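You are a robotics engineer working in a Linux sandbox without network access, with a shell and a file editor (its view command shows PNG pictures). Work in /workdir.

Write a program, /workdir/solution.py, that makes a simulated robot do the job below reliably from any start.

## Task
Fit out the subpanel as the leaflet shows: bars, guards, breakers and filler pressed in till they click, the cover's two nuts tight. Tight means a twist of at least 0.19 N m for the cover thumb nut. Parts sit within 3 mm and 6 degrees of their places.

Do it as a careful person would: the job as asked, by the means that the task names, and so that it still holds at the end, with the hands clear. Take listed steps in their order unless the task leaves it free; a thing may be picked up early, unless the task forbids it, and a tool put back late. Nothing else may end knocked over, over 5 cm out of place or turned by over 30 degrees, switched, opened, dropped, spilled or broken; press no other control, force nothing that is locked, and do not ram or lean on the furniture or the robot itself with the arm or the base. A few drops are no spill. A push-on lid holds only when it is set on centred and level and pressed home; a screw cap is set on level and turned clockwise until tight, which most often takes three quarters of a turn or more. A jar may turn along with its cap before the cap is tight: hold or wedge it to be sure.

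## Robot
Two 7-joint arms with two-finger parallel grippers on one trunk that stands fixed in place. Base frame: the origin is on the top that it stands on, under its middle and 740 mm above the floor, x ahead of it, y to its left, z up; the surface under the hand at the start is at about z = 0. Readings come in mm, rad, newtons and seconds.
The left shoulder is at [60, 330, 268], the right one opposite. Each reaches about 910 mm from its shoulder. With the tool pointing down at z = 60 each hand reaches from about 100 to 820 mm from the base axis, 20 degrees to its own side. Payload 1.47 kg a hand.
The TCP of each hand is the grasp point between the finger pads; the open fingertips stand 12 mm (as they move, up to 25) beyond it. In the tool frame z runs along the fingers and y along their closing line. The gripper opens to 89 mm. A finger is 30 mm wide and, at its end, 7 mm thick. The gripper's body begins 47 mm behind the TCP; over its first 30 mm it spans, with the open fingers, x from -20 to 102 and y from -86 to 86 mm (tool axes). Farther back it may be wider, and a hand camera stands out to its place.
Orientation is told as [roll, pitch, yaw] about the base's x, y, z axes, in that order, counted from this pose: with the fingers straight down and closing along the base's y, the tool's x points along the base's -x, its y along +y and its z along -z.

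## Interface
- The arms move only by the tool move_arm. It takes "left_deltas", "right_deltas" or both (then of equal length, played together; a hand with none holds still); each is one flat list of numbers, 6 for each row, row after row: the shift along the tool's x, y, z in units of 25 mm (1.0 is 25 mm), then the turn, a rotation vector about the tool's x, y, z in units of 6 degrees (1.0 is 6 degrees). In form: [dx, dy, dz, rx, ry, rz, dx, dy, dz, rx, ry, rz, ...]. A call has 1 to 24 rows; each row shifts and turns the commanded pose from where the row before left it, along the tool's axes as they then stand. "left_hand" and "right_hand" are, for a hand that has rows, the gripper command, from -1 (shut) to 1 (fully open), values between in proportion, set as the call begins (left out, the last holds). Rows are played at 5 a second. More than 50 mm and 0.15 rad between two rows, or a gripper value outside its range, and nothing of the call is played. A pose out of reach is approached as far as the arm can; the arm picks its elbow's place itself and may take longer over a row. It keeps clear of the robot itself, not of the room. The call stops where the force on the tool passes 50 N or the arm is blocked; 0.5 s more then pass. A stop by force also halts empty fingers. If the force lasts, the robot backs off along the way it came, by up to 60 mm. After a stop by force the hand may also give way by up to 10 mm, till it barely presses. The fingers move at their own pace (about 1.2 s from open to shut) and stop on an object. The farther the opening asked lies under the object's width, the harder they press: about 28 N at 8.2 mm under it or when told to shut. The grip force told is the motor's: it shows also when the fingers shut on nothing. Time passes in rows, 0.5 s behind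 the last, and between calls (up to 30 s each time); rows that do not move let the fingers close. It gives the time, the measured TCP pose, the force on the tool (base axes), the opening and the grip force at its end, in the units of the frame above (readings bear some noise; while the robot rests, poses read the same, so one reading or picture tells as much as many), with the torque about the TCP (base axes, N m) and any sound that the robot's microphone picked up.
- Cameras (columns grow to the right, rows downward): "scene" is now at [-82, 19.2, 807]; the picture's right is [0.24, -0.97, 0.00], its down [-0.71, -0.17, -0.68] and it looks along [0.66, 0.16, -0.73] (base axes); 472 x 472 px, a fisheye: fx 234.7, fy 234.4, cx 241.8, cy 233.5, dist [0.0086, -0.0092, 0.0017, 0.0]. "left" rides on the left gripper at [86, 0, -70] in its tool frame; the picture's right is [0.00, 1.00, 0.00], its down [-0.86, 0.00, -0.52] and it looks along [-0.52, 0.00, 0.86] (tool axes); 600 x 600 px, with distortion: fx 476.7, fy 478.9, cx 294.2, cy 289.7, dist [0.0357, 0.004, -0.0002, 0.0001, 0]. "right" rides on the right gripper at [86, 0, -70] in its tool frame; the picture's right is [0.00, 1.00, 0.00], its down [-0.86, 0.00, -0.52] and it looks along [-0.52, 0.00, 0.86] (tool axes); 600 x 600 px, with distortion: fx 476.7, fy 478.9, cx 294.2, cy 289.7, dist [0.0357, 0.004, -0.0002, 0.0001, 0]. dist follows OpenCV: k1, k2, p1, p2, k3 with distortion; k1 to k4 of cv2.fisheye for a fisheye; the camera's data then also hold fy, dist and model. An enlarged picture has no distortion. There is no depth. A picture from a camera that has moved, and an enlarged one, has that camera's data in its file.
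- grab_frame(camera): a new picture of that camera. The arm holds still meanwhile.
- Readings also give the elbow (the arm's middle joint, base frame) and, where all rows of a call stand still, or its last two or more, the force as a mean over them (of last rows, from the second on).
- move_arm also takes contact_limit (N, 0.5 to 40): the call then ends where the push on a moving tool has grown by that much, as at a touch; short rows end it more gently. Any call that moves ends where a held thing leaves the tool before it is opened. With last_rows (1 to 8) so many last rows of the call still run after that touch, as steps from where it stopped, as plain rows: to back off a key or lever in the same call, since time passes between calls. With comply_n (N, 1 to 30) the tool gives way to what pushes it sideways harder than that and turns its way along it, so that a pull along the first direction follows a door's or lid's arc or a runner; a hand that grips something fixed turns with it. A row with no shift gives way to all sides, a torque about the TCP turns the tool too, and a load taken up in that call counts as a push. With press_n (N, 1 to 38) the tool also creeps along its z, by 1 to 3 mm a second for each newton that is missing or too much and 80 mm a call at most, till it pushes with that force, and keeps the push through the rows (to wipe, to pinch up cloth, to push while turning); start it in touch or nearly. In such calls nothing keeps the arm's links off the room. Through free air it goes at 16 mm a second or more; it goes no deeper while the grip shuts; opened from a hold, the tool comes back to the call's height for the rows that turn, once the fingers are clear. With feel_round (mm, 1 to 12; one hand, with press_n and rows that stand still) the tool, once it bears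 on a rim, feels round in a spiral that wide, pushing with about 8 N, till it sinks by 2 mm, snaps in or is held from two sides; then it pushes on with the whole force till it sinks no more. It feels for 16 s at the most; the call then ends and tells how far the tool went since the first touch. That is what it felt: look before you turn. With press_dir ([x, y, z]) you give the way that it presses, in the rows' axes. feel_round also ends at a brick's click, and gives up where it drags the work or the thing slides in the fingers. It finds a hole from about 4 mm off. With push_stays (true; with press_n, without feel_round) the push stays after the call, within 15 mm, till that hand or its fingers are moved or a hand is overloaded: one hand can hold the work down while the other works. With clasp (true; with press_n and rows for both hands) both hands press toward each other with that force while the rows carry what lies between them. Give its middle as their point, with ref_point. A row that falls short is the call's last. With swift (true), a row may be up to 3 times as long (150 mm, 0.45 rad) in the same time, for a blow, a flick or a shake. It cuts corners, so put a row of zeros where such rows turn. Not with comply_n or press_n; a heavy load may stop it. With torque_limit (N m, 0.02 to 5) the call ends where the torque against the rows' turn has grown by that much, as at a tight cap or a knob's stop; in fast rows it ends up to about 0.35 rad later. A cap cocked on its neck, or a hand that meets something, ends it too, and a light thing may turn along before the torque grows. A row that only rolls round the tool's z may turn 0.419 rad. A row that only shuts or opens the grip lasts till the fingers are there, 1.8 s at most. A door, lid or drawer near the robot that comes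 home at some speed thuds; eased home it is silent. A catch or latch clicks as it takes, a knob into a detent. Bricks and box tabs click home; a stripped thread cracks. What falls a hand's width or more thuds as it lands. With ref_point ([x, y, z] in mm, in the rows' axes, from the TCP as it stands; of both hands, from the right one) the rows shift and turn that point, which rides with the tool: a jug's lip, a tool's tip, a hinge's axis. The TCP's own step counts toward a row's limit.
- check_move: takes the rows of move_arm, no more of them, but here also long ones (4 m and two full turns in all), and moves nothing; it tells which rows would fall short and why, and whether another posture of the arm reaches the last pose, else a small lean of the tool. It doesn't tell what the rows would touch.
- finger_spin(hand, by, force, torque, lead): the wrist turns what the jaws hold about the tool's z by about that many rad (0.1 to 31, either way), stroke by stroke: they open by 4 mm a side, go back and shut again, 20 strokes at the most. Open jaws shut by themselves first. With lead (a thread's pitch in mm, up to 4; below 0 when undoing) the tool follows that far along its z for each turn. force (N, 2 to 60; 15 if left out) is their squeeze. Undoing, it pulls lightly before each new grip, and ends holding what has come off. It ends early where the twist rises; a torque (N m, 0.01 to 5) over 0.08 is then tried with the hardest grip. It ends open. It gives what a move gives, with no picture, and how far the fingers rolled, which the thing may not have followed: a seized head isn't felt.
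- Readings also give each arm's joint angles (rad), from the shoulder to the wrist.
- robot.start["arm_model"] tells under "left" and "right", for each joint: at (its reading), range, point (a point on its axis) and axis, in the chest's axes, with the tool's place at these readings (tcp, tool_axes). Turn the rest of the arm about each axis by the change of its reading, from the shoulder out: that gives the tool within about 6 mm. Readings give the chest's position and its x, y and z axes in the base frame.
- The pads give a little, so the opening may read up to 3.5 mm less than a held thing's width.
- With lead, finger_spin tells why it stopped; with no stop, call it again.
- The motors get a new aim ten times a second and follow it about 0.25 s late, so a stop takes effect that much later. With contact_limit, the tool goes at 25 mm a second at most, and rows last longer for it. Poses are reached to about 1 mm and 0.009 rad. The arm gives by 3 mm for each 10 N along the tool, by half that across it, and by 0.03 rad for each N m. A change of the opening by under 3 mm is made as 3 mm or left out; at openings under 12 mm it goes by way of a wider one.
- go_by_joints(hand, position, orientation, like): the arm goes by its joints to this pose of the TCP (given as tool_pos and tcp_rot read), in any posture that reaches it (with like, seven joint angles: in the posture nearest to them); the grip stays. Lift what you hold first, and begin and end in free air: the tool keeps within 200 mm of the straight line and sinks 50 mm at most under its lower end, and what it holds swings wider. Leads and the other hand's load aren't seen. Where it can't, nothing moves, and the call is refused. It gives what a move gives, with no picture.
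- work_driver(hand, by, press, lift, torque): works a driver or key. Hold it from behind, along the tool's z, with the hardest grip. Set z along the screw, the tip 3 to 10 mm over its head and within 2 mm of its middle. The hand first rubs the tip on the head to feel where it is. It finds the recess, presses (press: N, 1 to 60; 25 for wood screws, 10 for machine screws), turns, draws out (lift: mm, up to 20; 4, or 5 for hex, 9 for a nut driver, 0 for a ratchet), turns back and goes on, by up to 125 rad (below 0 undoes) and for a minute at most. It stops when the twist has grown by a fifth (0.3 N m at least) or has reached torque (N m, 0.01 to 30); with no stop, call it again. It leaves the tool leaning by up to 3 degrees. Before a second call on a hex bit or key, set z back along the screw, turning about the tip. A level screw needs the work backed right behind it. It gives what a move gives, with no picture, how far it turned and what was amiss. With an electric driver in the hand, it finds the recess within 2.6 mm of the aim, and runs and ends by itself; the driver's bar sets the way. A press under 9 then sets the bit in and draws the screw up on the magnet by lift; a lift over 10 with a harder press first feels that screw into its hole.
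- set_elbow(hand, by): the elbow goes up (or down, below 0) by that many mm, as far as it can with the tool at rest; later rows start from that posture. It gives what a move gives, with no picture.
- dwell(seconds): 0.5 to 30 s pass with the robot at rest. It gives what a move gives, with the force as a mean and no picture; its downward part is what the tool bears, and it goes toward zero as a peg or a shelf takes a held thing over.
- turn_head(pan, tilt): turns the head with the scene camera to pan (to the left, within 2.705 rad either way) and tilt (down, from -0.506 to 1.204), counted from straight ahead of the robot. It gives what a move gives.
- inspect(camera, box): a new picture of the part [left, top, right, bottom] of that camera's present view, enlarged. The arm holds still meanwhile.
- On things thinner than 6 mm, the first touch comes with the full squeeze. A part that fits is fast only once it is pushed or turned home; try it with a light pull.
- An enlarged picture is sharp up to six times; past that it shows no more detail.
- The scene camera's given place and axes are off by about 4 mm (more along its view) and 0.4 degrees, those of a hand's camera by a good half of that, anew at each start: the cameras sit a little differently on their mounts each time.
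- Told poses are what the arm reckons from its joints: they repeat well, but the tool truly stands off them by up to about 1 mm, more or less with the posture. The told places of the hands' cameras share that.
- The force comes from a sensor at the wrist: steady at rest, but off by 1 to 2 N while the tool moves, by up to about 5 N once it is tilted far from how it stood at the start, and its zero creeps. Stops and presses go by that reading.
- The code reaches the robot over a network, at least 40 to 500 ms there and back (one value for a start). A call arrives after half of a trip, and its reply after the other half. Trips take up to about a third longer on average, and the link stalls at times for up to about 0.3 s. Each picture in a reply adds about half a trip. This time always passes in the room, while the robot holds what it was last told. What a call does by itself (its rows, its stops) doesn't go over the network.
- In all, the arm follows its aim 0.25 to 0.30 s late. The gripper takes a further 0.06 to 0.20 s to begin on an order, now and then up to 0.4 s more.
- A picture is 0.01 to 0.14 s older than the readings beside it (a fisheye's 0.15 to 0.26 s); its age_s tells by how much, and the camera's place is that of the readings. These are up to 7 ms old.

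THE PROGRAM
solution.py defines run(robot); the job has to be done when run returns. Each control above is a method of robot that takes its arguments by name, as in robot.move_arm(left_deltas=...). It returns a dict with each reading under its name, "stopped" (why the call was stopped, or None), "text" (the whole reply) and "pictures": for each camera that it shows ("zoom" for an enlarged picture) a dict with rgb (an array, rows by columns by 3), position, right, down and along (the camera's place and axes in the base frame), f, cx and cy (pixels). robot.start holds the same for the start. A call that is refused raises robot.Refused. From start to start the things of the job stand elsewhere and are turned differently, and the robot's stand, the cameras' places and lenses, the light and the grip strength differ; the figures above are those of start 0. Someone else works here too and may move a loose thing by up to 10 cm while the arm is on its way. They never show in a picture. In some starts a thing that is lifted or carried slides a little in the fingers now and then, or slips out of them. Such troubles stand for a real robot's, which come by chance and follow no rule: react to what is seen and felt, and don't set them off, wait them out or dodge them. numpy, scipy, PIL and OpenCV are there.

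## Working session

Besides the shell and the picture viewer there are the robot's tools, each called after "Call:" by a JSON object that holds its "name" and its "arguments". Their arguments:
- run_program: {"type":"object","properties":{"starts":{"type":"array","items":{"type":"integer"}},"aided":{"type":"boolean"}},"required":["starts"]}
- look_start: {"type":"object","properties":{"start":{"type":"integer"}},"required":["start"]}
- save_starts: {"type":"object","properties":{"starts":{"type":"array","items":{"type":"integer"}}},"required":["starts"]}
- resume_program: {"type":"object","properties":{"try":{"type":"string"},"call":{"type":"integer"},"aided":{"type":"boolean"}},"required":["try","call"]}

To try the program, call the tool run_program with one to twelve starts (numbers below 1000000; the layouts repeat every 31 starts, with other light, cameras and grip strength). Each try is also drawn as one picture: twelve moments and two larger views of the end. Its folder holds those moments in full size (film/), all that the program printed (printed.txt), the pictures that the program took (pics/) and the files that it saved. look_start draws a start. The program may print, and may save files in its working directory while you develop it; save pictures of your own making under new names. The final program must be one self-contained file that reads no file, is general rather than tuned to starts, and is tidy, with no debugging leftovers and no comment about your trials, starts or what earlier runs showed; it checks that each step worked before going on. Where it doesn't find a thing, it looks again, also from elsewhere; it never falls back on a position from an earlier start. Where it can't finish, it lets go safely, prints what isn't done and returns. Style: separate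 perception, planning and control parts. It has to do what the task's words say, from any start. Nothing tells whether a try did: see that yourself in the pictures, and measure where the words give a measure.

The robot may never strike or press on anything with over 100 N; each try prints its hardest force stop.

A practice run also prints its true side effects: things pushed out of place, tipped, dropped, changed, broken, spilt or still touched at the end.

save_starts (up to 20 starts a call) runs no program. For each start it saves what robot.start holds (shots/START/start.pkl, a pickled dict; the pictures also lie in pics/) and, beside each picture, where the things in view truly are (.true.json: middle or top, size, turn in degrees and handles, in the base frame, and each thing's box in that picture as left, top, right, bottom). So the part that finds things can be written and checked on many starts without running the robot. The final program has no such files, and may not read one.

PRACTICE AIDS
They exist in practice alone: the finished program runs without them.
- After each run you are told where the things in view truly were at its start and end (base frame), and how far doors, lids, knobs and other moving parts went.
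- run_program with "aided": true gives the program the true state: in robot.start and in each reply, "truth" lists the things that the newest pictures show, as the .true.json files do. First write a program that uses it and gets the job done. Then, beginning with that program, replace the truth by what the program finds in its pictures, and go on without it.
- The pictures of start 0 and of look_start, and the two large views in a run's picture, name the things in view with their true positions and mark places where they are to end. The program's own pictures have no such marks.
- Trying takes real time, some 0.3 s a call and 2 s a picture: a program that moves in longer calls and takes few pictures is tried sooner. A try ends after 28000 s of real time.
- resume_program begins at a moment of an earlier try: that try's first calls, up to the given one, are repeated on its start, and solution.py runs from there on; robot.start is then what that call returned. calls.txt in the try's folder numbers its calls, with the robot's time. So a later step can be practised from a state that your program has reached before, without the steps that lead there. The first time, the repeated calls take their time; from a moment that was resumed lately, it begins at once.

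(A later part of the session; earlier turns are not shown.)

```bash
cd /workdir; cat src/h_scout.py; cat src/g_control.py
```

```text
# =============================================================================
# Looking: where to point the cameras, and when
# =============================================================================


@functools.cache
def finger_shape(width):
    return Shape(fingers(width) + hand(width)[:2], piece=100.0)


class Lost(Setback):
    """A part is found nowhere."""


class Scout:
    def __init__(self, body):
        self.body, self.planner, self.world = body, body.planner, body.planner.world

    def view(self, arm, *box):
        """A picture, with all that is known to hide things in it."""
        view, load = arm.picture(*box), self.body.load
        view.blockers = [(finger_shape(round(arm.width)), view.tool)] + [(t.kind.shape, t.pose) for t in self.world.things if not t.loose]
        if load:
            view.blockers.append((load.kind.shape, view.tool @ load.pose))
        return view

    def closer(self, arm, view, point, reach=80.0):
        """An enlarged picture of what lies within reach of a point."""
        half = np.clip(reach * view.f / apply(inverse(view.pose), point)[2], 50, 295)
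        middle = np.clip(view.project(point), half + 2, 598 - half)
        return self.view(arm, (*(middle - half), *(middle + half)))

    def aim(self, point, distance, sides, choose=lambda tools: tools, **options):
        """Points a hand's camera at a spot, and gives that arm."""
        for side in sides:
            for tool in choose(self.planner.viewpoints(side, point, distance, self.body.arms[side].joints, **options))[:3]:
                try:
                    arm = self.body.use(side)
                    self.body.travel(arm, tool, WIDEST)
                    if arm.aim[2, 3] > tool[2, 3] + 1:
                        arm.line(tool)
                    return arm
                except Setback:
                    continue
        raise Setback("no camera gets a view of the place")

    def sweep(self):
        """Finders for pictures from high over the whole table."""
        finders = []
        for side, headings in (("right", (35, -10)), ("left", (-75, -25, 25, 65, 105))):
            arm = self.body.use(side)
            for angle in np.multiply(headings, DEG):
                tool = hanging((0, 0, 0), angle, 0.5434)
                eye = apply(flat(*self.planner.arms[side].base, angle), (400, 0, 540))
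                try:
                    self.body.travel(arm, pose(eye - (tool @ CAMERA)[:3, 3]) @ tool)
                    finders.append(self.world.read(self.view(arm)))
                except Setback:
                    continue
        return finders

    def survey(self):
        """Finds the box, the leaflet and the cover, and notes where else something stands."""
        for arm in self.body.arms.values():
            with contextlib.suppress(Setback):
                arm.rise(max(0, 420 - arm.aim[2, 3]))
        world, finders = self.world, self.sweep()
        world.box = world.find_large(BOX, finders)
        if not world.box:
            raise Setback("the subpanel isn't in sight")
        leaflet = world.find_large(LEAFLET, finders, world.box.pose @ shift(y=300))
        for reach in (25, 5) if leaflet else ():  # in one picture alone, its print passes for its edge
            leaflet.pose = fit_on_table([finder.view for finder in finders], LEAFLET, leaflet.pose, reach)[0]
        world.find_large(COVER, finders)
        for finder in finders:
            world.update(finder)

    def around(self, point, distance, tilts, side):
        """Pictures of a place from as many different sides as there are tilts."""
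        views = []

        def most_different(tools):
            return sorted(tools, key=lambda tool: -min((norm(rotvec(inverse(view.tool) @ tool)) for view in views), default=0))
        for tilt in tilts:
            with contextlib.suppress(Setback):
                views.append(self.view(self.aim(point, distance, [side], most_different, tilts=(tilt,))))
        if len(views) < 2:
            raise Setback("the place can't be seen from enough sides")
        return views

    def calibrate(self, side):
        """Measures how a hand's camera sits on its mount, by the box as seen from several sides."""
        arm, world = self.body.arms[side], self.world
        if arm.calibrated or side not in self.planner.handy_sides():
            return
        views = self.around(apply(world.box.pose, (0, 0, 30)), 340, (0.0, 0.5, 0.2, 0.55), side)
        change, mount, match = calibrate(views, [world.box] + world.fitted)
        if match.support < 0.2:
            raise Setback("the box doesn't look as expected")
        if not any(other.calibrated for other in self.body.arms.values()):
            world.box.pose = change @ world.box.pose
        arm.mount, arm.calibrated = mount, True

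    def sides_for(self, point, distance):
        """The arms whose cameras can look at a point; the first is made ready for it."""
        sides = [side for side in self.planner.nearest_sides(point) if self.planner.viewpoints(side, point, distance, np.zeros(7))]
        if not sides:
            raise Setback("no camera gets a view of the place")
        self.calibrate(sides[0])
        return sides

    def look(self, point, distance=330.0, doubted=()):
        """Brings what is known round a spot up to date, finding the doubted things anew; gives the arm and its picture."""
        arm = self.aim(point, distance, self.sides_for(point, distance))
        view = self.view(arm)
        self.world.things[:] = [thing for thing in self.world.things if thing not in doubted]
        self.world.update(self.world.read(view), functools.partial(self.closer, arm, view))
        return arm, view

    def explore(self, enough):
        """Looks where parts may lie, till enough() is true."""
        visited = []
        while not enough() and len(visited) < 16:
            spot = self.world.unexplored(visited)
            if spot is None:
                break
            visited.append(spot)
            try:
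                self.look(spot, 380)
            except Setback:
                continue
        return enough()

    def rummage(self, kind, point):
        """Looks from all sides for a part that may lie in any pose near a point."""
        point, distance = np.append(point[:2], 35), 440 if kind is COVER else 300
        with contextlib.suppress(Setback):
            views = self.around(point, distance, (0.0, 0.5, 0.45, 0.55, 0.4), self.sides_for(point, distance)[0])
            merit, T = Rummage(views, self.world, kind, point).best()
            if merit > 0.65:
                self.world.things.append(Thing(kind, T))

    def search(self, kind, count=1, spot=None):
        """Looks till so many such parts are known: by the spot where one went, on the mat, in the box, then everywhere."""
        world, box = self.world, self.world.box.middle

        def enough():
            return len(world.of_kind(kind)) >= count

        def look_anew():
            world.forget(box, math.inf)
            for finder in self.sweep():
                world.update(finder)
            self.explore(enough)
        places = [box] + [cover.middle for cover in world.of_kind(COVER) if kind is not COVER]
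        ways = [functools.partial(self.explore, enough)] + [functools.partial(self.rummage, kind, place) for place in places] + [look_anew]
        if spot is not None:
            ways.insert(0, functools.partial(self.rummage, kind, box + 0.4 * (spot - box) if norm((spot - box)[:2]) < 200 else spot))
        for way in ways:
            if not enough():
                way()
        if not enough():
            raise Lost(f"a {kind.name} isn't in sight")

    def review(self, point):
        """A new look round a spot where something went amiss, and a close one at each part there."""
        world, point = self.world, np.append(point[:2], 10)
        world.things[:] = [thing for thing in world.things if not thing.loose or thing.on_mat or norm((thing.middle - point)[:2]) > 150]
        covers = [thing for thing in world.of_kind(COVER) if norm(thing.middle - point) < 120]
        world.forget(point, 140)
        arm, view = self.look(point, 480 if covers else 330, covers)
        for thing in [t for t in world.things if t.loose and t.kind in PARTS and norm(t.middle - point) < 70 and t.on_mat]:
            kind = thing.kind
            finder = world.enlarged(self.closer(arm, view, thing.middle, kind.radius + 20), thing)
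            found = finder.identify(finder.view.project(thing.middle), PARTS, [(kind, kind.rest_of(thing.pose))])
            merit, seen = finder.rate(kind, thing.pose)
            if found and found[0] > merit + 0.02:
                merit, seen = found
            thing.kind, thing.pose = seen.kind, seen.pose
            if merit < 0.1:
                world.things.remove(thing)

    def confirm(self, arm, thing):
        """From just over a thing: its pose as this arm sees it, or None if it lies so differently that a new plan is due."""
        kind, view = thing.kind, self.view(arm)
        if view.blocked(apply(thing.pose, kind.shape.middle)).mean() > 0.75:
            return thing.pose
        merit, seen = fit_lying(view, kind, thing.pose, 6)
        for reach, alias, margin in [(20, None, 0.05)] + [(3, alias, 0.015) for alias in kind.aliases] if thing.on_mat else ():
            other = fit_lying(view, kind, thing.pose if alias is None else seen @ alias, reach)
            if other[0] > merit + margin:
                merit, seen = other
        if merit < (0.42 if thing.on_mat else 0.3):
            raise Setback("the part has moved", thing.middle)
        moved, thing.pose = kind.gap(seen, thing.pose), raised(seen, thing.middle[2] - apply(seen, kind.middle)[2])
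        if thing.on_mat:
            thing.kind = Finder(view, self.world.mats[arm.side]).best_sort(kind, seen, 6)
        return seen if moved < 12 and thing.kind is kind else None

    def off_seat(self, arm, kind, seat):
        """How far a thing that was let go stands off its seat."""
        spread = (0.4, 0.4, 3, 0.003, 0.003, 1e-4) if kind is NUT else (2, 2, 3, 3 / kind.radius, 3 / kind.radius, 2 / kind.radius)
        change, match = fit_near([self.view(arm)], [Thing(kind, seat)], apply(seat, kind.middle), spread, 8)
        return kind.gap(change @ seat, seat) if match.support > 0.3 else math.inf

# =============================================================================
# Control: the arms' moves, grips and pictures
# =============================================================================


GIVE, SKEW = 0.55, 0.35  # how far the arm gives, in mm for each newton, and what share of that it goes astray


class Setback(Exception):
    """Something went otherwise than planned; where is the spot that needs a new look, if any."""

    def __init__(self, reason, where=None):
        super().__init__(reason)
        self.where = where


class Obstacle(Setback):
    """The arm or the tool met something on its way."""


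class Arm:
    def __init__(self, robot, side):
        self.robot, self.side = robot, side
        self.mount, self.calibrated = np.eye(4), False
        self.base = np.array(robot.start["arm_model"][side]["point"][0][:2])
        self.clicked, self.tare = False, np.zeros(3)
        self._note(robot.start)
        self.aim = self.tool  # the commanded pose, from which the rows of a move count

    def _note(self, reply):
        def reading(name):
            return reply[f"{self.side}_{name}"]
        self.tool = tool_pose(reading("tool_pos"), reading("tcp_rot"))
        self.joints, self.width = np.array(reading("joint angles")), reading("width")
        self.force, self.torque = np.array(reading("ft_force")), np.array(reading("torque"))
        self.stopped, self.text = reply["stopped"] or "", reply["text"]
        self.clicked |= "snap" in str(reply.get("heard"))

    def _call(self, control, **arguments):
        try:
            reply = getattr(self.robot, control)(**arguments)
        except self.robot.Refused as refusal:
            self.stopped = ""
            raise Setback(f"the robot refused a move: {refusal}") from None
        self._note(reply)
        return reply

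    def _play(self, rows, width=None, **options):
        if width is not None:
            options[f"{self.side}_hand"] = float(np.clip(2 * width / WIDEST - 1, -1, 1))
        options = {name: value for name, value in options.items() if value is not None}
        self._call("move_arm", **{f"{self.side}_deltas": np.ravel(rows).tolist()}, **options)

    def _rows(self, goal, step, swing=0.1):
        """Rows that lead straight to a pose."""
        change = inverse(self.aim) @ goal
        twist = rotvec(change)
        count = max(1, math.ceil(max(norm(change[:3, 3]) / step, norm(twist) / swing)))
        return [[*Rotation.from_rotvec(-twist * k / count).apply(change[:3, 3] / count / 25), *(twist / count / (6 * DEG))]
                for k in range(count)]

    def _check_arrival(self, goal, push=0.0):
        miss = norm(self.tool[:3, 3] - goal[:3, 3]) - GIVE * push
        self.aim = goal if miss < 3 and not self.stopped else self.tool
        if self.stopped:
            raise (Setback if "left the tool" in self.stopped else Obstacle)(self.stopped, self.tool[:3, 3])
        if miss > 8:
            raise Obstacle(f"a move fell short by {miss:.0f} mm")

    def _verdict(self, goal):
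        try:
            return self.robot.check_move(**{f"{self.side}_deltas": np.ravel(self._rows(goal, 100, 0.5)).tolist()})["text"]
        except self.robot.Refused:
            return ""

    def can_reach(self, goal):
        """Whether the robot would go straight to this pose."""
        return "every row is in reach" in self._verdict(goal)

    def can_take(self, goal):
        """Whether the robot has any posture for this pose."""
        return "no clear posture" not in self._verdict(goal)

    def line(self, goal, step=25.0, touch=None):
        """Goes straight to a pose. With touch, it stops where it meets so many newtons, and tells whether it did."""
        rows, before = self._rows(goal, step), self.force
        for k in range(0, len(rows), 24):
            self._play(rows[k:k + 24], contact_limit=touch)
            if self.stopped:
                break
        if touch and "as much as was asked" in self.stopped:
            way = unit(goal[:3, 3] - self.aim[:3, 3])
            self.aim = pose(self.aim[:3, 3] + way * (way @ (self.tool[:3, 3] - self.aim[:3, 3])), goal[:3, :3])
            return True
        self._check_arrival(goal, norm(self.force - before) if touch else 0)
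        return False

    def rise(self, by, **options):
        return self.line(raised(self.aim, by), **options)

    def sink(self, goal):
        """Sinks through what should be free air."""
        start = self.aim
        if self.line(goal, 5, 8):
            self.line(pose(30 * unit(start[:3, 3] - goal[:3, 3])) @ self.aim)
            raise Obstacle("something is in the way", goal[:3, 3])

    def swing(self, goal, joints):
        """Goes by the joints to a pose, in the posture nearest to these angles."""
        self._call("go_by_joints", hand=self.side, position=goal[:3, 3].tolist(), orientation=tool_angles(goal), like=joints.tolist())
        self._check_arrival(goal)

    def grip(self, width):
        self._play([[0] * 6], width)

    def settle(self, goal):
        """Goes to a pose, and makes up for what the readings show it to be off sideways."""
        self.line(goal)
        for _ in range(2):
            miss = (goal - self.tool)[:2, 3]
            if norm(miss) > 0.3:
                self.line(shift(*miss) @ self.aim)

    def press(self, forces):
        """Leans on what the tool touches with each of these forces in turn, straight down, till it clicks."""
        outward = np.append(unit(self.tool[:2, 3] - self.base), 0)
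        give = GIVE * (np.eye(3) + SKEW * (np.outer(outward, Z) + np.outer(Z, outward)))
        for force in forces:
            if not self.clicked:
                goal = pose(-give @ (force * Z - self.force + self.tare)) @ self.aim
                self._play(self._rows(goal, 3))
                self.aim = self.tool if self.stopped else goal
        relaxed = pose(self.tool[:3, 3], self.aim[:3, :3])
        self._play(self._rows(relaxed, 10))
        self.aim = self.tool if self.stopped else relaxed

    def touch(self, goal, step, force):
        """Goes slowly toward a pose till it meets something; tells whether it did."""
        self.tare = self.force
        return self.line(goal, step, force)

    def spin(self, by, **options):
        """Turns what is between the fingers; tells how far."""
        reply = self._call("finger_spin", hand=self.side, by=by, **options)
        self.aim = self.tool
        return reply["fingers rolled"]

    def picture(self, box=(5, 5, 595, 595)):
        reply = self.robot.inspect(camera=self.side, box=[int(value) for value in box])
        self.clicked |= "snap" in str(reply.get("heard"))
        return View(reply["pictures"]["zoom"], self.side, self.mount)


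class Body:
    """Both arms, moved one at a time along planned routes."""

    def __init__(self, robot, planner):
        self.planner, self.arms = planner, {side: Arm(robot, side) for side in planner.arms}
        self.load = None  # a thing in the working hand, with its pose in the tool's frame

    def parking(self, side):
        base = self.planner.arms[side].base
        return hanging((base[0], base[1] + math.copysign(500, base[1]), 380), math.copysign(math.pi / 2, base[1]))

    def park(self, arm):
        if norm(arm.tool[:3, 3] - self.parking(arm.side)[:3, 3]) > 30:
            self.planner.refused[:] = [entry for entry in self.planner.refused if entry[1][2, 3] < 370]
            self.travel(arm, self.parking(arm.side))

    def use(self, side):
        """This arm, with the other out of its way."""
        for arm in self.arms.values():
            if arm.side != side:
                self.park(arm)
        return self.arms[side]

    def swing(self, arm, goal, joints, cuts=4):
        """Goes by the joints to a pose; where the robot finds no way there, in shorter stages."""
        try:
            arm.swing(goal, joints)
        except Setback as setback:
            if "no way" not in str(setback) or not cuts:
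                raise
            via = halfway(arm.joints, joints)
            self.swing(arm, self.planner.arms[arm.side].forward(via)[0][0], via, cuts - 1)
            self.swing(arm, goal, joints, cuts - 1)

    def travel(self, arm, goal, width=None, may_rise=True):
        """Brings the tool to a free place straight over a pose that it can reach from there, with the fingers at this opening."""
        route = self.planner.route(arm.side, arm.aim, arm.joints, goal, width or arm.width, self.load, may_rise)
        if route and route.lift[2, 3] > arm.aim[2, 3] + 1:
            try:
                arm.line(route.lift)
            except Setback:
                if arm.stopped:
                    raise
                return self.travel(arm, goal, width, False)
        try:
            if route is None:
                raise Setback("there is no route")
            if width and abs(width - arm.width) > 3:
                arm.grip(width)
            for waypoint in route.waypoints:
                self.swing(arm, *waypoint)
            if arm.aim[2, 3] > goal[2, 3] + 1 and not arm.can_reach(goal):
                raise Setback("a pose is out of reach")
        except Setback as setback:
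            if setback.where is None:
                self.planner.refused.append((arm.side, goal))
            raise
```

```bash
cd /workdir; cat src/f_planner.py
```

```text
# =============================================================================
# Planning, part 2: room for the gripper, grips, places to turn a part over, routes
# =============================================================================

Move = namedtuple("Move", "side grip opening goal final")  # goal: the thing's pose when it is let go
Route = namedtuple("Route", "lift waypoints")  # straight up to lift, then by the joints through (pose, joints)

TRUNK = 68  # how near to the axis of an arm's trunk the robot lets a gripper come

# Postures to try, counted from the upright one: with the wrist rolled, with the wrist flipped outward, with the elbow out
POSTURES = np.array([[0] * 7] + [[s * swing, lean, s * roll, fold, s * twist, bend, s * spin] for swing, lean, roll, fold, twist, bend, spin in (
    (0, 0, 0, 0, 0.9, 0, 0), (0.9, -0.5, -0.7, 0.9, 2.6, -1.65, -2.6), (-0.63, -0.9, 0.9, 0.9, 0.6, 0, -0.54)) for s in (1, -1)])


@functools.cache
def gripper_points(*widths):
    """Points on the fingers, and on the rest of the gripper, at these openings."""
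    return (surface([solid for width in widths for solid in fingers(width)], 5),
            surface([solid for width in widths for solid in hand(width)], 12))


@functools.cache
def gripper_hull(width):
    """Fewer points, for the room that the robot keeps round its gripper."""
    return surface(fingers(width) + hand(max(width, 55)), 22)


@functools.cache
def skin(kind, spacing=10):
    return surface(kind.shape.solids, spacing)


def swept(load):
    """Points in the tool's frame that a held thing may take up if it turns a little between the pads."""
    return np.vstack([apply(about_pads(turn(Y, angle)) @ load.pose, skin(load.kind)) for angle in (-0.22, 0, 0.22)])


def backed_off(tools, height):
    """Tool poses drawn back along the pads till they are so much higher: straight up, where the fingers close level."""
    tools = np.array(tools, float)
    way = Z - tools[..., 2:3, 1] * tools[..., :3, 1]
    tools[..., :3, 3] += height * way / np.maximum(way[..., 2:], 0.1)
    return tools


class Relief:
    """The height of whatever stands on each cell of the table."""

    def __init__(self, world, but=None):
        self.height = np.zeros(world.clear.shape, np.float32)
        layers = []
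        for thing in world.things:
            for solid in thing.kind.bulk if thing is not but else ():
                corners = apply(thing.pose, solid)
                top = corners[:, 2].max()
                if thing.kind in (LEAFLET, MAST):  # these slant
                    cloud = (corners[:, None] + np.linspace(0, 1, 60)[:, None, None, None] * (corners - corners[:, None])).reshape(-1, 3)
                    layers += [(z, cloud[cloud[:, 2] > z - 15]) for z in np.arange(top, 0, -15)]
                else:
                    layers.append((top, corners))
        for top, corners in sorted(layers, key=first):
            stamp(self.height, corners, float(top))
        for area, patch in blobs(world.strange):
            if area > 25000:  # something large, which may reach on beyond the mat that was seen
                patch = patch | (cv2.distanceTransform(np.uint8(~patch), cv2.DIST_L2, 3) * CELL < 120) & ~world.inland & ~world.clear
            self.height[patch] = np.maximum(self.height[patch], 280 if area > 25000 else 100 if area > 6000 else 75 if area > 900 else 20)
        self.widened = {}

    def over(self, points, margin):
        """How high each point is over everything within margin mm of it sideways."""
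        if margin not in self.widened:
            self.widened[margin] = widen(self.height, margin / CELL)
        return points[..., 2] - self.widened[margin][cells(points)]

    def admits(self, tools, widths, sideways=2, below=2):
        """For each tool pose: whether the gripper, at these openings, keeps so far beside or over everything."""
        free = np.ones(len(tools), bool)
        for stride in (16, 1):
            for points, more in zip(gripper_points(*widths), (0, 4)):
                for some in np.array_split(np.nonzero(free)[0], 1 + free.sum() // (400 * stride)):
                    free[some] = self.over(apply_each(tools[some], points[::stride]), sideways + more).min(1) > below + more
        return free

    def lets_in(self, tools, widths, sideways):
        """For each tool pose: whether the gripper has room there and on its way in."""
        free = self.admits(tools, widths, sideways)
        for height in (10, 25, 45):
            some = free & (np.abs(tools[:, 2, 1]) > 0.1)
            free[some] = self.admits(backed_off(tools[some], height), widths[1:], sideways)
        return free


@functools.cache
def all_grips(kind):
    """Every way to pinch such a thing: arrays of tool poses, widths, firmness and a number for each direction."""
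    tools, widths, firmness = [], [], []
    weight = np.average([solid.mean(0) for solid in kind.shape.solids], 0, [ConvexHull(solid).volume for solid in kind.shape.solids])
    for (axis, solid), angle in itertools.product(kind.pinches, np.arange(48) * 7.5 * DEG):
        low, high, across = solid.min(0), solid.max(0), np.eye(3)[axis]
        middle, width = (low + high) / 2, high[axis] - low[axis]
        if width > WIDEST - 10:
            continue
        face = np.stack(np.meshgrid(*[[0] if k == axis else np.arange(-half + 1.5, half - 1, 1.5)
                                      for k, half in enumerate((high - low) / 2)]), -1).reshape(-1, 3)
        ahead = apply(turn(across, angle), np.roll(across, 1))
        aside = np.cross(across, ahead)
        u, v, centre = face @ aside, face @ ahead, (weight - middle) @ np.transpose([aside, ahead])
        offsets, depths = np.arange(-45, 46, 2.5), v.min() + np.arange(3, 36, 1.5)
        beside, within = (np.abs(u - offsets[:, None]) < PAD - 1) * 1.0, (v < depths[:, None]).T * 1.0
        count = np.maximum(beside @ within, 1e-3)
        lever = np.hypot(beside * u @ within / count - centre[0], beside * v @ within / count - centre[1])
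        firm = np.log(np.minimum(count * 2.25, 300) / 300) - lever / 80
        proud = skin(kind, 2) - middle  # what stands out over the faces has to stay clear of the fingers
        proud = proud[np.abs(proud @ across) > width / 2 + 1]
        clash = (np.abs(proud @ aside - offsets[:, None]) < PAD + 2.5) * 1.0 @ ((proud @ ahead)[:, None] < depths + 2.5)
        i, j = np.nonzero((count > min(18, 0.5 * len(face))) & (clash == 0))
        for s in SIDES:
            some = np.tile(pose(rotation=np.transpose([s * aside, s * across, ahead])), (len(i), 1, 1)).astype(np.float32)
            some[:, :3, 3] = middle + offsets[i, None] * aside + (depths[j, None] - fingertip(width)) * ahead
            tools.append(some)
            widths.append(np.full(len(i), width))
            firmness.append(firm[i, j])
    if kind is NUT:  # it can be pinched from any side
        rolls = np.float32(kind.twins[:18:3])
        tools, widths, firmness = [roll @ some for roll in rolls for some in tools], widths * len(rolls), firmness * len(rolls)
    family = [np.full(len(some), number) for number, some in enumerate(tools)]
    return [np.concatenate(values) for values in (tools, widths, firmness, family)]


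def lowest_point(T, grips, widths):
    """How high over the table the gripper's lowest corner is, for grips on a thing in this pose."""
    heights = np.zeros(len(grips))
    for width in np.unique(widths):
        corners = np.vstack(fingers(width) + [solid + (0, 0, 3) for solid in hand(min(width + 14, WIDEST))])
        up = T[2] @ grips[widths == width]
        heights[widths == width] = (up[:, :3] @ corners[ConvexHull(corners).vertices].T).min(1) + up[:, 3]
    return heights


def grip_number(kind, number):
    tools, widths, _, _ = all_grips(kind)
    return Grip(pose(tools[number, :3, 3], Rotation.from_matrix(tools[number, :3, :3]).as_matrix()), float(widths[number]))


@functools.cache
def fits_round(kind, up, number, opening):
    """Whether the open gripper slides in past a thing that lies with this side up."""
    tool = grip_number(kind, number).tool
    outside, up = apply(tool, np.vstack(gripper_points(opening))), unit(up - (up @ tool[:3, 1]) * tool[:3, 1])
    outside = outside[norm(np.cross(outside - kind.middle, up)) < kind.radius + 5]
    return not kind.shape.hides(1e5 * up, outside, min(2, (opening - grip_number(kind, number).width) / 4)).any()


def halfway(a, b):
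    """A posture about halfway between two, if possible one in which the wrist isn't straight."""
    return max((a + share * (b - a) for share in (0.5, 0.38, 0.62, 0.25, 0.75)), key=lambda joints: min(abs(joints[5]), 0.2))


def wander(a, b, free, allowed):
    """A path between two postures by way of random ones, grown from both ends; or None."""
    rng, trees = np.random.default_rng(0), ([[a]], [[b]])
    for k in range(800):
        mine, theirs = trees[k % 2], trees[1 - k % 2]
        path = mine[rng.integers(len(mine))]
        via = path[-1] + rng.normal(0, 0.3, 7)
        if allowed(via) and free(path[-1], via):
            mine.append(path + [via])
            other = min(theirs, key=lambda branch: norm(branch[-1] - via))
            if free(via, other[-1]):
                rest, path = (mine[-1] + other[::-1])[::-1 if k % 2 else 1], [a]
                while len(rest) > 1:  # leave out what isn't needed
                    rest = rest[next((n for n in range(len(rest) - 1, 1, -1) if free(rest[0], rest[n])), 1):]
                    path.append(rest[0])
                return path
    return None


class Planner:
    def __init__(self, start, world):
        self.world, self.arms = world, {side: Kinematics(start, side) for side in ("left", "right")}
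        self.refused = []  # (side, tool pose) that the robot would not or could not take

    # ---- reach

    def link_room(self, side, joints, relief):
        """How far the forearm and the wrist could sink."""
        forearm, wrist = self.arms[side].spine(joints)
        return np.minimum(relief.over(forearm, 56).min(1) - 62, relief.over(wrist, 46).min(1) - 52)

    def self_room(self, side, joints, width):
        """How far the forearm, the wrist and the gripper keep from the mast and from the trunks of both arms."""
        arm, other = self.arms[side], next(arm for name, arm in self.arms.items() if name != side)
        tools, pivots, axes = arm.forward(joints)
        shoulder = (pivots[:, 1] - 50 * axes[:, 1])[:, None]  # the housing that stands out beside the upper arm
        room = []
        for points, radius in ((np.hstack(arm.spine(joints)), 50), (apply_each(tools, gripper_hull(width)), 0)):
            mast = np.hypot(points[..., 0] + (points[..., 2] - 85) / 9, points[..., 1]) - 40
            trunk = norm(points[..., :2] - other.base) - np.interp(points[..., 2] + radius, (150, 200), (TRUNK, 105))
            own = np.hypot(norm(points[..., :2] - arm.base), np.maximum(0, points[..., 2] - 268)) - (54 if radius else TRUNK)
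            room.append(np.min([mast, trunk, own, norm(points - shoulder) - (56 if radius else 72)], (0, 2)) - radius)
        return np.minimum(*room)

    def off_trunks(self, tools, width):
        """How much nearer to the arms' trunks the robot would let the gripper come."""
        room = np.full(len(tools), np.inf)
        for arm in self.arms.values():
            near = norm(tools[:, :2, 3] - arm.base) < 250
            room[near] = norm(apply_each(tools[near], gripper_hull(width))[..., :2] - arm.base).min(1) - TRUNK
        return room

    def reach(self, side, tools, relief, width, rise=70):
        """Joint angles for tool poses, and how awkward each is: infinite if the arm can't go there and rise from there."""
        arm, tools = self.arms[side], np.reshape(tools, (-1, 4, 4))
        best, least = np.zeros((len(tools), 7)), np.full(len(tools), np.inf)
        radius = norm(tools[:, :2, 3] - 150 * tools[:, :2, 2] - arm.base)
        for change in POSTURES:
            flipped = abs(change[4]) > 2
            todo = np.nonzero((least > 1.0) & (radius < 290) if flipped else np.isinf(least) & (radius < 760))[0]
            if not len(todo):
                continue
            joints, low_ok = arm.solve(tools[todo], wrap(arm.upright_posture(tools[todo]) + change), 30, not change[2])
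            above, high_ok = arm.solve(raised(tools[todo], rise), joints, 8, False)
            spare = np.minimum(*(np.minimum(q - arm.low, arm.high - q).min(1) for q in (joints, above)))
            bent = np.minimum(np.abs(joints[:, 5]), np.abs(above[:, 5]))
            room = np.minimum(self.self_room(side, joints, width), self.self_room(side, above, width))
            good = low_ok & high_ok & (np.abs(above - joints).max(1) < 0.8) & (spare > 0.005)
            good &= (room > 0) & (self.link_room(side, joints, relief) > 0) & (np.abs(joints[:, 2]) < 1.4) & (joints[:, 1] > -1.15)
            cost = 3 * np.maximum(0, [0.4 - bent, 0.3 - spare, 0.9 - joints[:, 3], 0.5 - room / 60]).sum(0) + 0.4 * flipped
            better = good & (cost < least[todo])
            best[todo[better]], least[todo[better]] = joints[better], cost[better]
        for other, T in self.refused:
            alike = (norm(tools[:, :3, 3] - T[:3, 3]) < (40 if norm(T[:2, 3] - arm.base) > 200 else 4)) & (np.abs(tools[:, :3, :3] - T[:3, :3]).max((1, 2)) < 0.1)
            least[alike & (other == side)] = np.inf
        return best, least

    def viewpoints(self, side, point, distance, joints, tilts=(0.0, 0.35, 0.6)):
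        """Tool poses from which the hand's camera looks at a point, the handiest first."""
        relief, tools, costs = Relief(self.world), [], []
        for tilt, yaw in itertools.product(tilts, np.arange(12) * 30 * DEG):
            tool = hanging((0, 0, 0), yaw, 0.5434 - tilt)
            camera = tool @ CAMERA
            tools.append(pose(point - distance * camera[:3, 2] - camera[:3, 3]) @ tool)
            costs.append(2 * (tilt - tilts[0]) ** 2)
        tools = np.array(tools)
        postures, awkward = self.reach(side, tools, relief, WIDEST, 20)
        costs = costs + awkward + 0.1 * norm(postures - joints)
        eyes = (tools @ CAMERA)[:, None, :3, 3]
        in_sight = relief.over(point + np.linspace(0.3, 1, 30)[:, None] * (eyes - point), 30).min(1) > 0
        costs = np.where(relief.admits(tools, (WIDEST,), 12, 17), costs + 3 * ~in_sight, np.inf)
        return [tools[k] for k in np.argsort(costs) if np.isfinite(costs[k])]

    def nearest_sides(self, point):
        return sorted(self.arms, key=lambda side: norm(point[:2] - self.arms[side].base) - 250 * (side == "left"))

    def handy_sides(self):
        """The arms that can work in the box without stretching."""
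        box = self.world.box.middle
        best, other = self.nearest_sides(box)
        return (best, other) if norm(box[:2] - self.arms[other].base) < 600 else (best,)

    # ---- routes

    def shaft(self, side, tool, joints, width):
        """The poses straight over this one that the arm can rise through, with their joint angles."""
        tools = np.array([raised(tool, by) for by in range(0, 400, 10)])
        postures, ok = self.arms[side].solve(tools, joints, 14, False)
        room = self.self_room(side, postures, width)
        ok &= (room > min(0, room[0]) - 1) & (np.abs(np.diff(postures, axis=0, prepend=postures[:1])).max(1) < 0.25)
        return list(zip(tools, postures))[:1 + np.cumprod(ok[1:]).sum()]

    def stages(self, side, a, b):
        """Cuts a move by the joints into pieces that keep the tool near a straight line; gives their ends."""
        path = self.arms[side].forward(np.linspace(a, b, 9))[0][:, :3, 3]
        straight = norm(path - np.linspace(path[0], path[-1], 9)).max() < 120 and path[:, 2].min() > path[(0, -1), 2].min() - 25
        if straight and np.abs(b - a)[:6].max() < 1.5:
            return [b]
        return self.stages(side, a, halfway(a, b)) + self.stages(side, halfway(a, b), b)

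    def route(self, side, tool, joints, goal, width, load=None, may_rise=True):
        """A way from a pose to somewhere straight over the goal; load: a held thing, with its pose in the tool's frame."""
        relief, arm, width = Relief(self.world), self.arms[side], 5 * round(width / 5)
        cloud = np.vstack(gripper_points(min(width + 4, WIDEST)) + ((swept(load),) if load else ()))

        def headroom(postures):
            points = apply_each(arm.forward(postures)[0], cloud)
            return np.min([relief.over(points, 14).min(1) - 15, self.link_room(side, postures, relief) - 5,
                           self.self_room(side, postures, width) - 10], 0)

        def free(a, b):
            room = headroom(np.linspace(a, b, 4 + int(np.abs(b - a).max() / 0.05)))
            return room.min() >= min(0, room[0], room[-1]) - 1

        def lifted(shaft, height):
            points = apply(shaft[0][0], cloud)
            by = max(height - points[:, 2].min(), min(130 - points[:, 2].min(), 20 - relief.over(points, 14).min()))
            return shaft[int(np.clip(math.ceil(by / 10), 0, len(shaft) - 1))]

        targets = [target[0] for target, awkward in (self.reach(side, goal, relief, width, rise) for rise in (70, 20)) if np.isfinite(awkward[0])]
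        if not targets:
            return None
        up, down = self.shaft(side, tool, joints, width)[:None if may_rise else 1], self.shaft(side, goal, targets[0], width)

        def along(path, start, end):
            stages = [stage for p, q in zip(path, path[1:]) for stage in self.stages(side, p, q)]
            return Route(start, list(zip(list(arm.forward(stages)[0][:-1]) + [end], stages)))

        for height in (80, 125, 180, 250, 320):
            (start, a), (end, b) = lifted(up, height), lifted(down, height)
            detours = [] if height < 125 else [
                np.array([(1 - share) * a[0] + share * b[0], shoulder, 0, elbow, 0, 1.0, (1 - roll) * a[6] + roll * b[6]])
                for shoulder, elbow in ((0.0, 2.0), (-0.3, 2.0), (0.1, 1.5)) for share, roll in ((0.5, 0.5), (0, 0), (1, 1), (0, 1), (1, 0))]
            for path in [[a, b]] + [[a, via, b] for via in detours]:
                if all(free(p, q) for p, q in zip(path, path[1:])):
                    return along(path, start, end)
        (start, a), (end, b) = lifted(up, 180), lifted(down, 180)
        path = wander(a, b, free, lambda via: abs(via[5]) > 0.35 and (via > arm.low).all() and (via < arm.high).all() and headroom(via)[0] > 10)
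        return path and along(path, start, end)

    # ---- moves

    def final_moves(self, kind, T, step, relief):
        """Grips that take a part from where it lies straight to its seat, the best first."""
        seat, found = self.world.box.pose @ step.seat, []
        twins = kind.twins[:len(kind.twins) // 2] if kind is NUT else kind.twins
        grips = [(twin, grip, number) for number, grip in enumerate(step.grips) for twin in twins]
        picks = np.array([T @ twin @ grip.tool for twin, grip, _ in grips])
        sets = np.array([seat @ grip.tool for grip in step.grips])
        width, upright = step.grips[0].width, (picks[:, 2, 2] < 0.01) & (np.abs(picks[:, 2, 1]) < 0.75)
        crowded = relief.over(apply_each(sets, gripper_points(width)[1]), 4).min(1) < 2
        for extra, side in itertools.product((14, 8), self.handy_sides()):
            opening = max(width + extra, 18)
            usable = np.nonzero(relief.lets_in(picks, (width, opening), 4 if extra > 8 else 2) & upright)[0]
            if len(usable):
                before, pick_cost = self.reach(side, picks[usable], relief, opening)
                after, set_cost = self.reach(side, sets, relief, width + 6)
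                for k, posture, cost in zip(usable, before, pick_cost):
                    twin, grip, number = grips[k]
                    cost += set_cost[number] + 0.08 * norm(after[number] - posture) + norm(grip.tool[:2, 3]) / 40
                    if np.isfinite(cost) and not crowded[number]:
                        move = Move(side, Grip(twin @ grip.tool, width), opening, seat @ inverse(twin), True)
                        found.append((cost + (extra < 14) + 0.5 * (side == "right"), move))
        return [move for _, move in sorted(found, key=first)]

    def pickable(self, kind, T, rest, relief, sides, each=1):
        """(cost, side, grip, opening) for grips that can take a thing where it lies and set it down in this rest.

        So many grips are tried from each direction; with more than one, tight ones too.
        """
        tools, widths, firmness, family = all_grips(kind)
        at_pick, at_rest = T[2] @ tools, rest[2] @ tools
        keep = np.nonzero((at_pick[:, 2] < 0.01) & (at_rest[:, 2] < 0.01) & (np.abs(at_pick[:, 1]) < 0.75) & (np.abs(at_rest[:, 1]) < 0.1))[0]
        spare = np.minimum(*(lowest_point(P, tools[keep], widths[keep]) for P in (T, rest)))
        keep, spare = keep[spare > 2.5], spare[spare > 2.5]
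        costs = -firmness[keep] - 0.05 * np.minimum(spare, 8) + 0.25 * (2 + at_pick[keep, 2] + at_rest[keep, 2]) ** 2 + at_pick[keep, 1] ** 2
        order = np.argsort(costs)
        if each == 1:
            order = order[np.unique(np.column_stack([family[keep[order]], np.floor(tools[keep[order], :3, 3] / 5)]), axis=0, return_index=True)[1]]
        keep, costs, options = keep[order], costs[order], []
        ups, served = [tuple(P[2, :3].round(2)) for P in (T, rest)], Counter()
        for width, extra in itertools.product(np.unique(widths[keep]).tolist(), (14, 8) if each == 1 else (14, 8, 5)):
            opening, found = min(width + extra, WIDEST), []
            some = np.nonzero((widths[keep] == width) & ~np.isin(family[keep], [n for n in served if served[n] == each]))[0]
            some = some[relief.lets_in(T @ tools[keep[some]], (width, opening), 2 * (extra // 6))]
            aside = self.off_trunks(T @ tools[keep[some]], opening)
            some, cost = some[aside > 0], (costs[some] + np.maximum(0, 1 - aside / 15) + 0.4 * (extra < 14) + (extra < 8))[aside > 0]
            tries = Counter()
            for k in np.argsort(cost):
                number = keep[some[k]]
                tries[family[number]] += 1
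                if served[family[number]] < each and tries[family[number]] < 25 and all(fits_round(kind, up, number, opening) for up in ups):
                    served[family[number]] += 1
                    found.append((cost[k], grip_number(kind, number)))
            for side in sides if found else ():
                _, awkward = self.reach(side, [T @ grip.tool for _, grip in found], relief, opening)
                options += [(cost + 0.5 * more + 0.6 * (side == "right"), side, grip, opening)
                            for (cost, grip), more in zip(found, awkward) if np.isfinite(more)]
        return sorted(options, key=first)

    def places(self, side, kind, rest, grip, opening, near, relief):
        """Poses in this rest, on bare mat, in which the held thing can be set down; the best first."""
        world, base = self.world, self.arms[side].base
        held = rest @ grip.tool
        footprint = norm(apply(rest, kind.shape.corners)[:, :2]).max()
        bare = (world.clear | (relief.height == 0) & ~world.strange & (norm(CELLS - near[:2]) < kind.radius)) & (relief.height == 0)
        free = cv2.distanceTransform((widen(widen(bare, 2), -2) & world.table).astype(np.uint8), cv2.DIST_L2, 5)[::8, ::8] * CELL - footprint
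        spots = np.dstack([CELLS[::8, ::8], np.zeros(free.shape)])
        distance = norm(spots[..., :2] - base)
        usable = (free > 15) & (distance > 220) & (distance < 720) & (spots[..., 0] > 120) & world.station(spots)
        usable &= widen(world.table, -(footprint + 35) / CELL)[::8, ::8] > 0
        spots, free, distance = spots[usable], free[usable], distance[usable]
        costs = (norm(spots - near) + norm(spots - world.box.pose[:3, 3])) / 700
        costs += np.maximum(0, [(45 - free) / 30, (distance - 600) / 150, (300 - distance) / 100, (280 - spots[:, 0]) / 120]).sum(0)
        yaws = np.arange(24) * 15 * DEG
        costs = costs[:, None] + np.zeros(len(yaws))
        if held[2, 2] > -0.75:  # a tool that lies nearly level has to point away from the shoulder
            turned = np.abs(wrap(heading(held[:3, 2]) + yaws - np.arctan2(*(spots[:, :2] - base).T[::-1])[:, None]))
            costs += np.where((turned < 110 * DEG) & (distance[:, None] > 330), np.maximum(0, 520 - distance[:, None]) / 150, np.inf)
        order = np.argsort(costs, None)[:np.isfinite(costs).sum()]
        for batch in np.array_split(order, 1 + len(order) // 500) if len(order) else ():
            i, j = np.unravel_index(batch, costs.shape)
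            goals = np.array([flat(*spots[a, :2], yaws[b]) for a, b in zip(i, j)]) @ rest
            roomy = np.nonzero(relief.admits(goals @ grip.tool, (grip.width, opening), 8))[0]
            if len(roomy):
                _, awkward = self.reach(side, goals[roomy] @ grip.tool, relief, opening)
                for k in np.argsort(costs[i, j][roomy] + awkward)[:np.isfinite(awkward).sum()]:
                    yield goals[roomy[k]]

    def moves(self, thing, step):
        """First moves of the ways to bring a part to its seat, the shortest ways first."""
        kind, relief = thing.kind, Relief(self.world, thing)
        rests = {tuple((rest @ twin)[2, :3].round(2)): (number, rest @ twin)
                 for number, rest in enumerate(kind.rests) for twin in kind.twins[::-(-len(kind.twins) // 4)]}.values()
        failures = Counter()  # how often a rest has led nowhere with so many moves left

        @functools.cache
        def options(key, each):
            T, sides = np.reshape(key, (4, 4)), self.handy_sides() if each == 1 else self.arms
            found = [(cost + 0.3 * (number > 0) + 0.3 * (number == kind.rest_of(T)), number, rest, *way)
                     for number, rest in rests for cost, *way in self.pickable(kind, T, rest, relief, sides, each)[:6]]
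            return sorted(found, key=first)

        def search(T, left, each=1):
            if not left:
                yield from self.final_moves(kind, T, step, relief)
                return
            patience = 24 if left == 1 else 3
            for _, number, rest, side, grip, opening in options(tuple(T.flat), each):
                tried, places = [], self.places(side, kind, rest, grip, opening, apply(T, kind.middle), relief)
                for goal in places if failures[number, left] < patience else ():
                    if failures[number, left] >= patience or len(tried) >= patience / 2:
                        break
                    if all(norm(goal[:3, 3] - other[:3, 3]) > 80 or np.abs(goal - other)[:3, :3].max() > 0.4 for other in tried):
                        tried.append(goal)
                        if next(search(goal, left - 1), None):
                            yield Move(side, grip, opening, goal, False)
                        else:
                            failures[number, left] += 1

        for each, detours in ((1, 0), (1, 1), (1, 2), (1, 3), (8, 1), (8, 2), (8, 3)):
            failures.clear()
            yield from search(thing.pose, detours, each)

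    def finishing_move(self, step):
        """The move that only makes fast a part which already sits on its seat, or None."""
        seat, relief = self.world.box.pose @ step.seat, Relief(self.world)
        for side in self.handy_sides():
            _, awkward = self.reach(side, [raised(seat @ grip.tool, 25) for grip in step.grips], relief, 20)
            if np.isfinite(awkward.min()):
                grip = step.grips[awkward.argmin()]
                return Move(side, grip, grip.width + 8, seat, True)
        return None

    def moves_away(self, thing, point):
        """Moves that take a part, as it lies, out of the way of a point."""
        kind, relief = thing.kind, Relief(self.world, thing)
        rest = kind.grounded(thing.pose)
        for _, side, grip, opening in self.pickable(kind, thing.pose, rest, relief, self.handy_sides())[:4]:
            goal = next((T for T in self.places(side, kind, rest, grip, opening, thing.middle, relief) if norm(T[:3, 3] - point) > 190), None)
            if goal is not None:
                yield Move(side, grip, opening, goal, False)

    def choices(self, things, step):
        """(part, move) for first moves with one of these parts; then for moves that clear the room round the first."""
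        for thing in things:
            yield from ((thing, move) for move in itertools.islice(self.moves(thing, step), 12))
        point = things[0].middle
        for other in sorted(self.world.things, key=lambda other: norm(other.middle - point)):
            if other.loose and other is not things[0] and norm(other.middle - point) < other.kind.radius + 70:
                yield from ((other, move) for move in self.moves_away(other, point))
```

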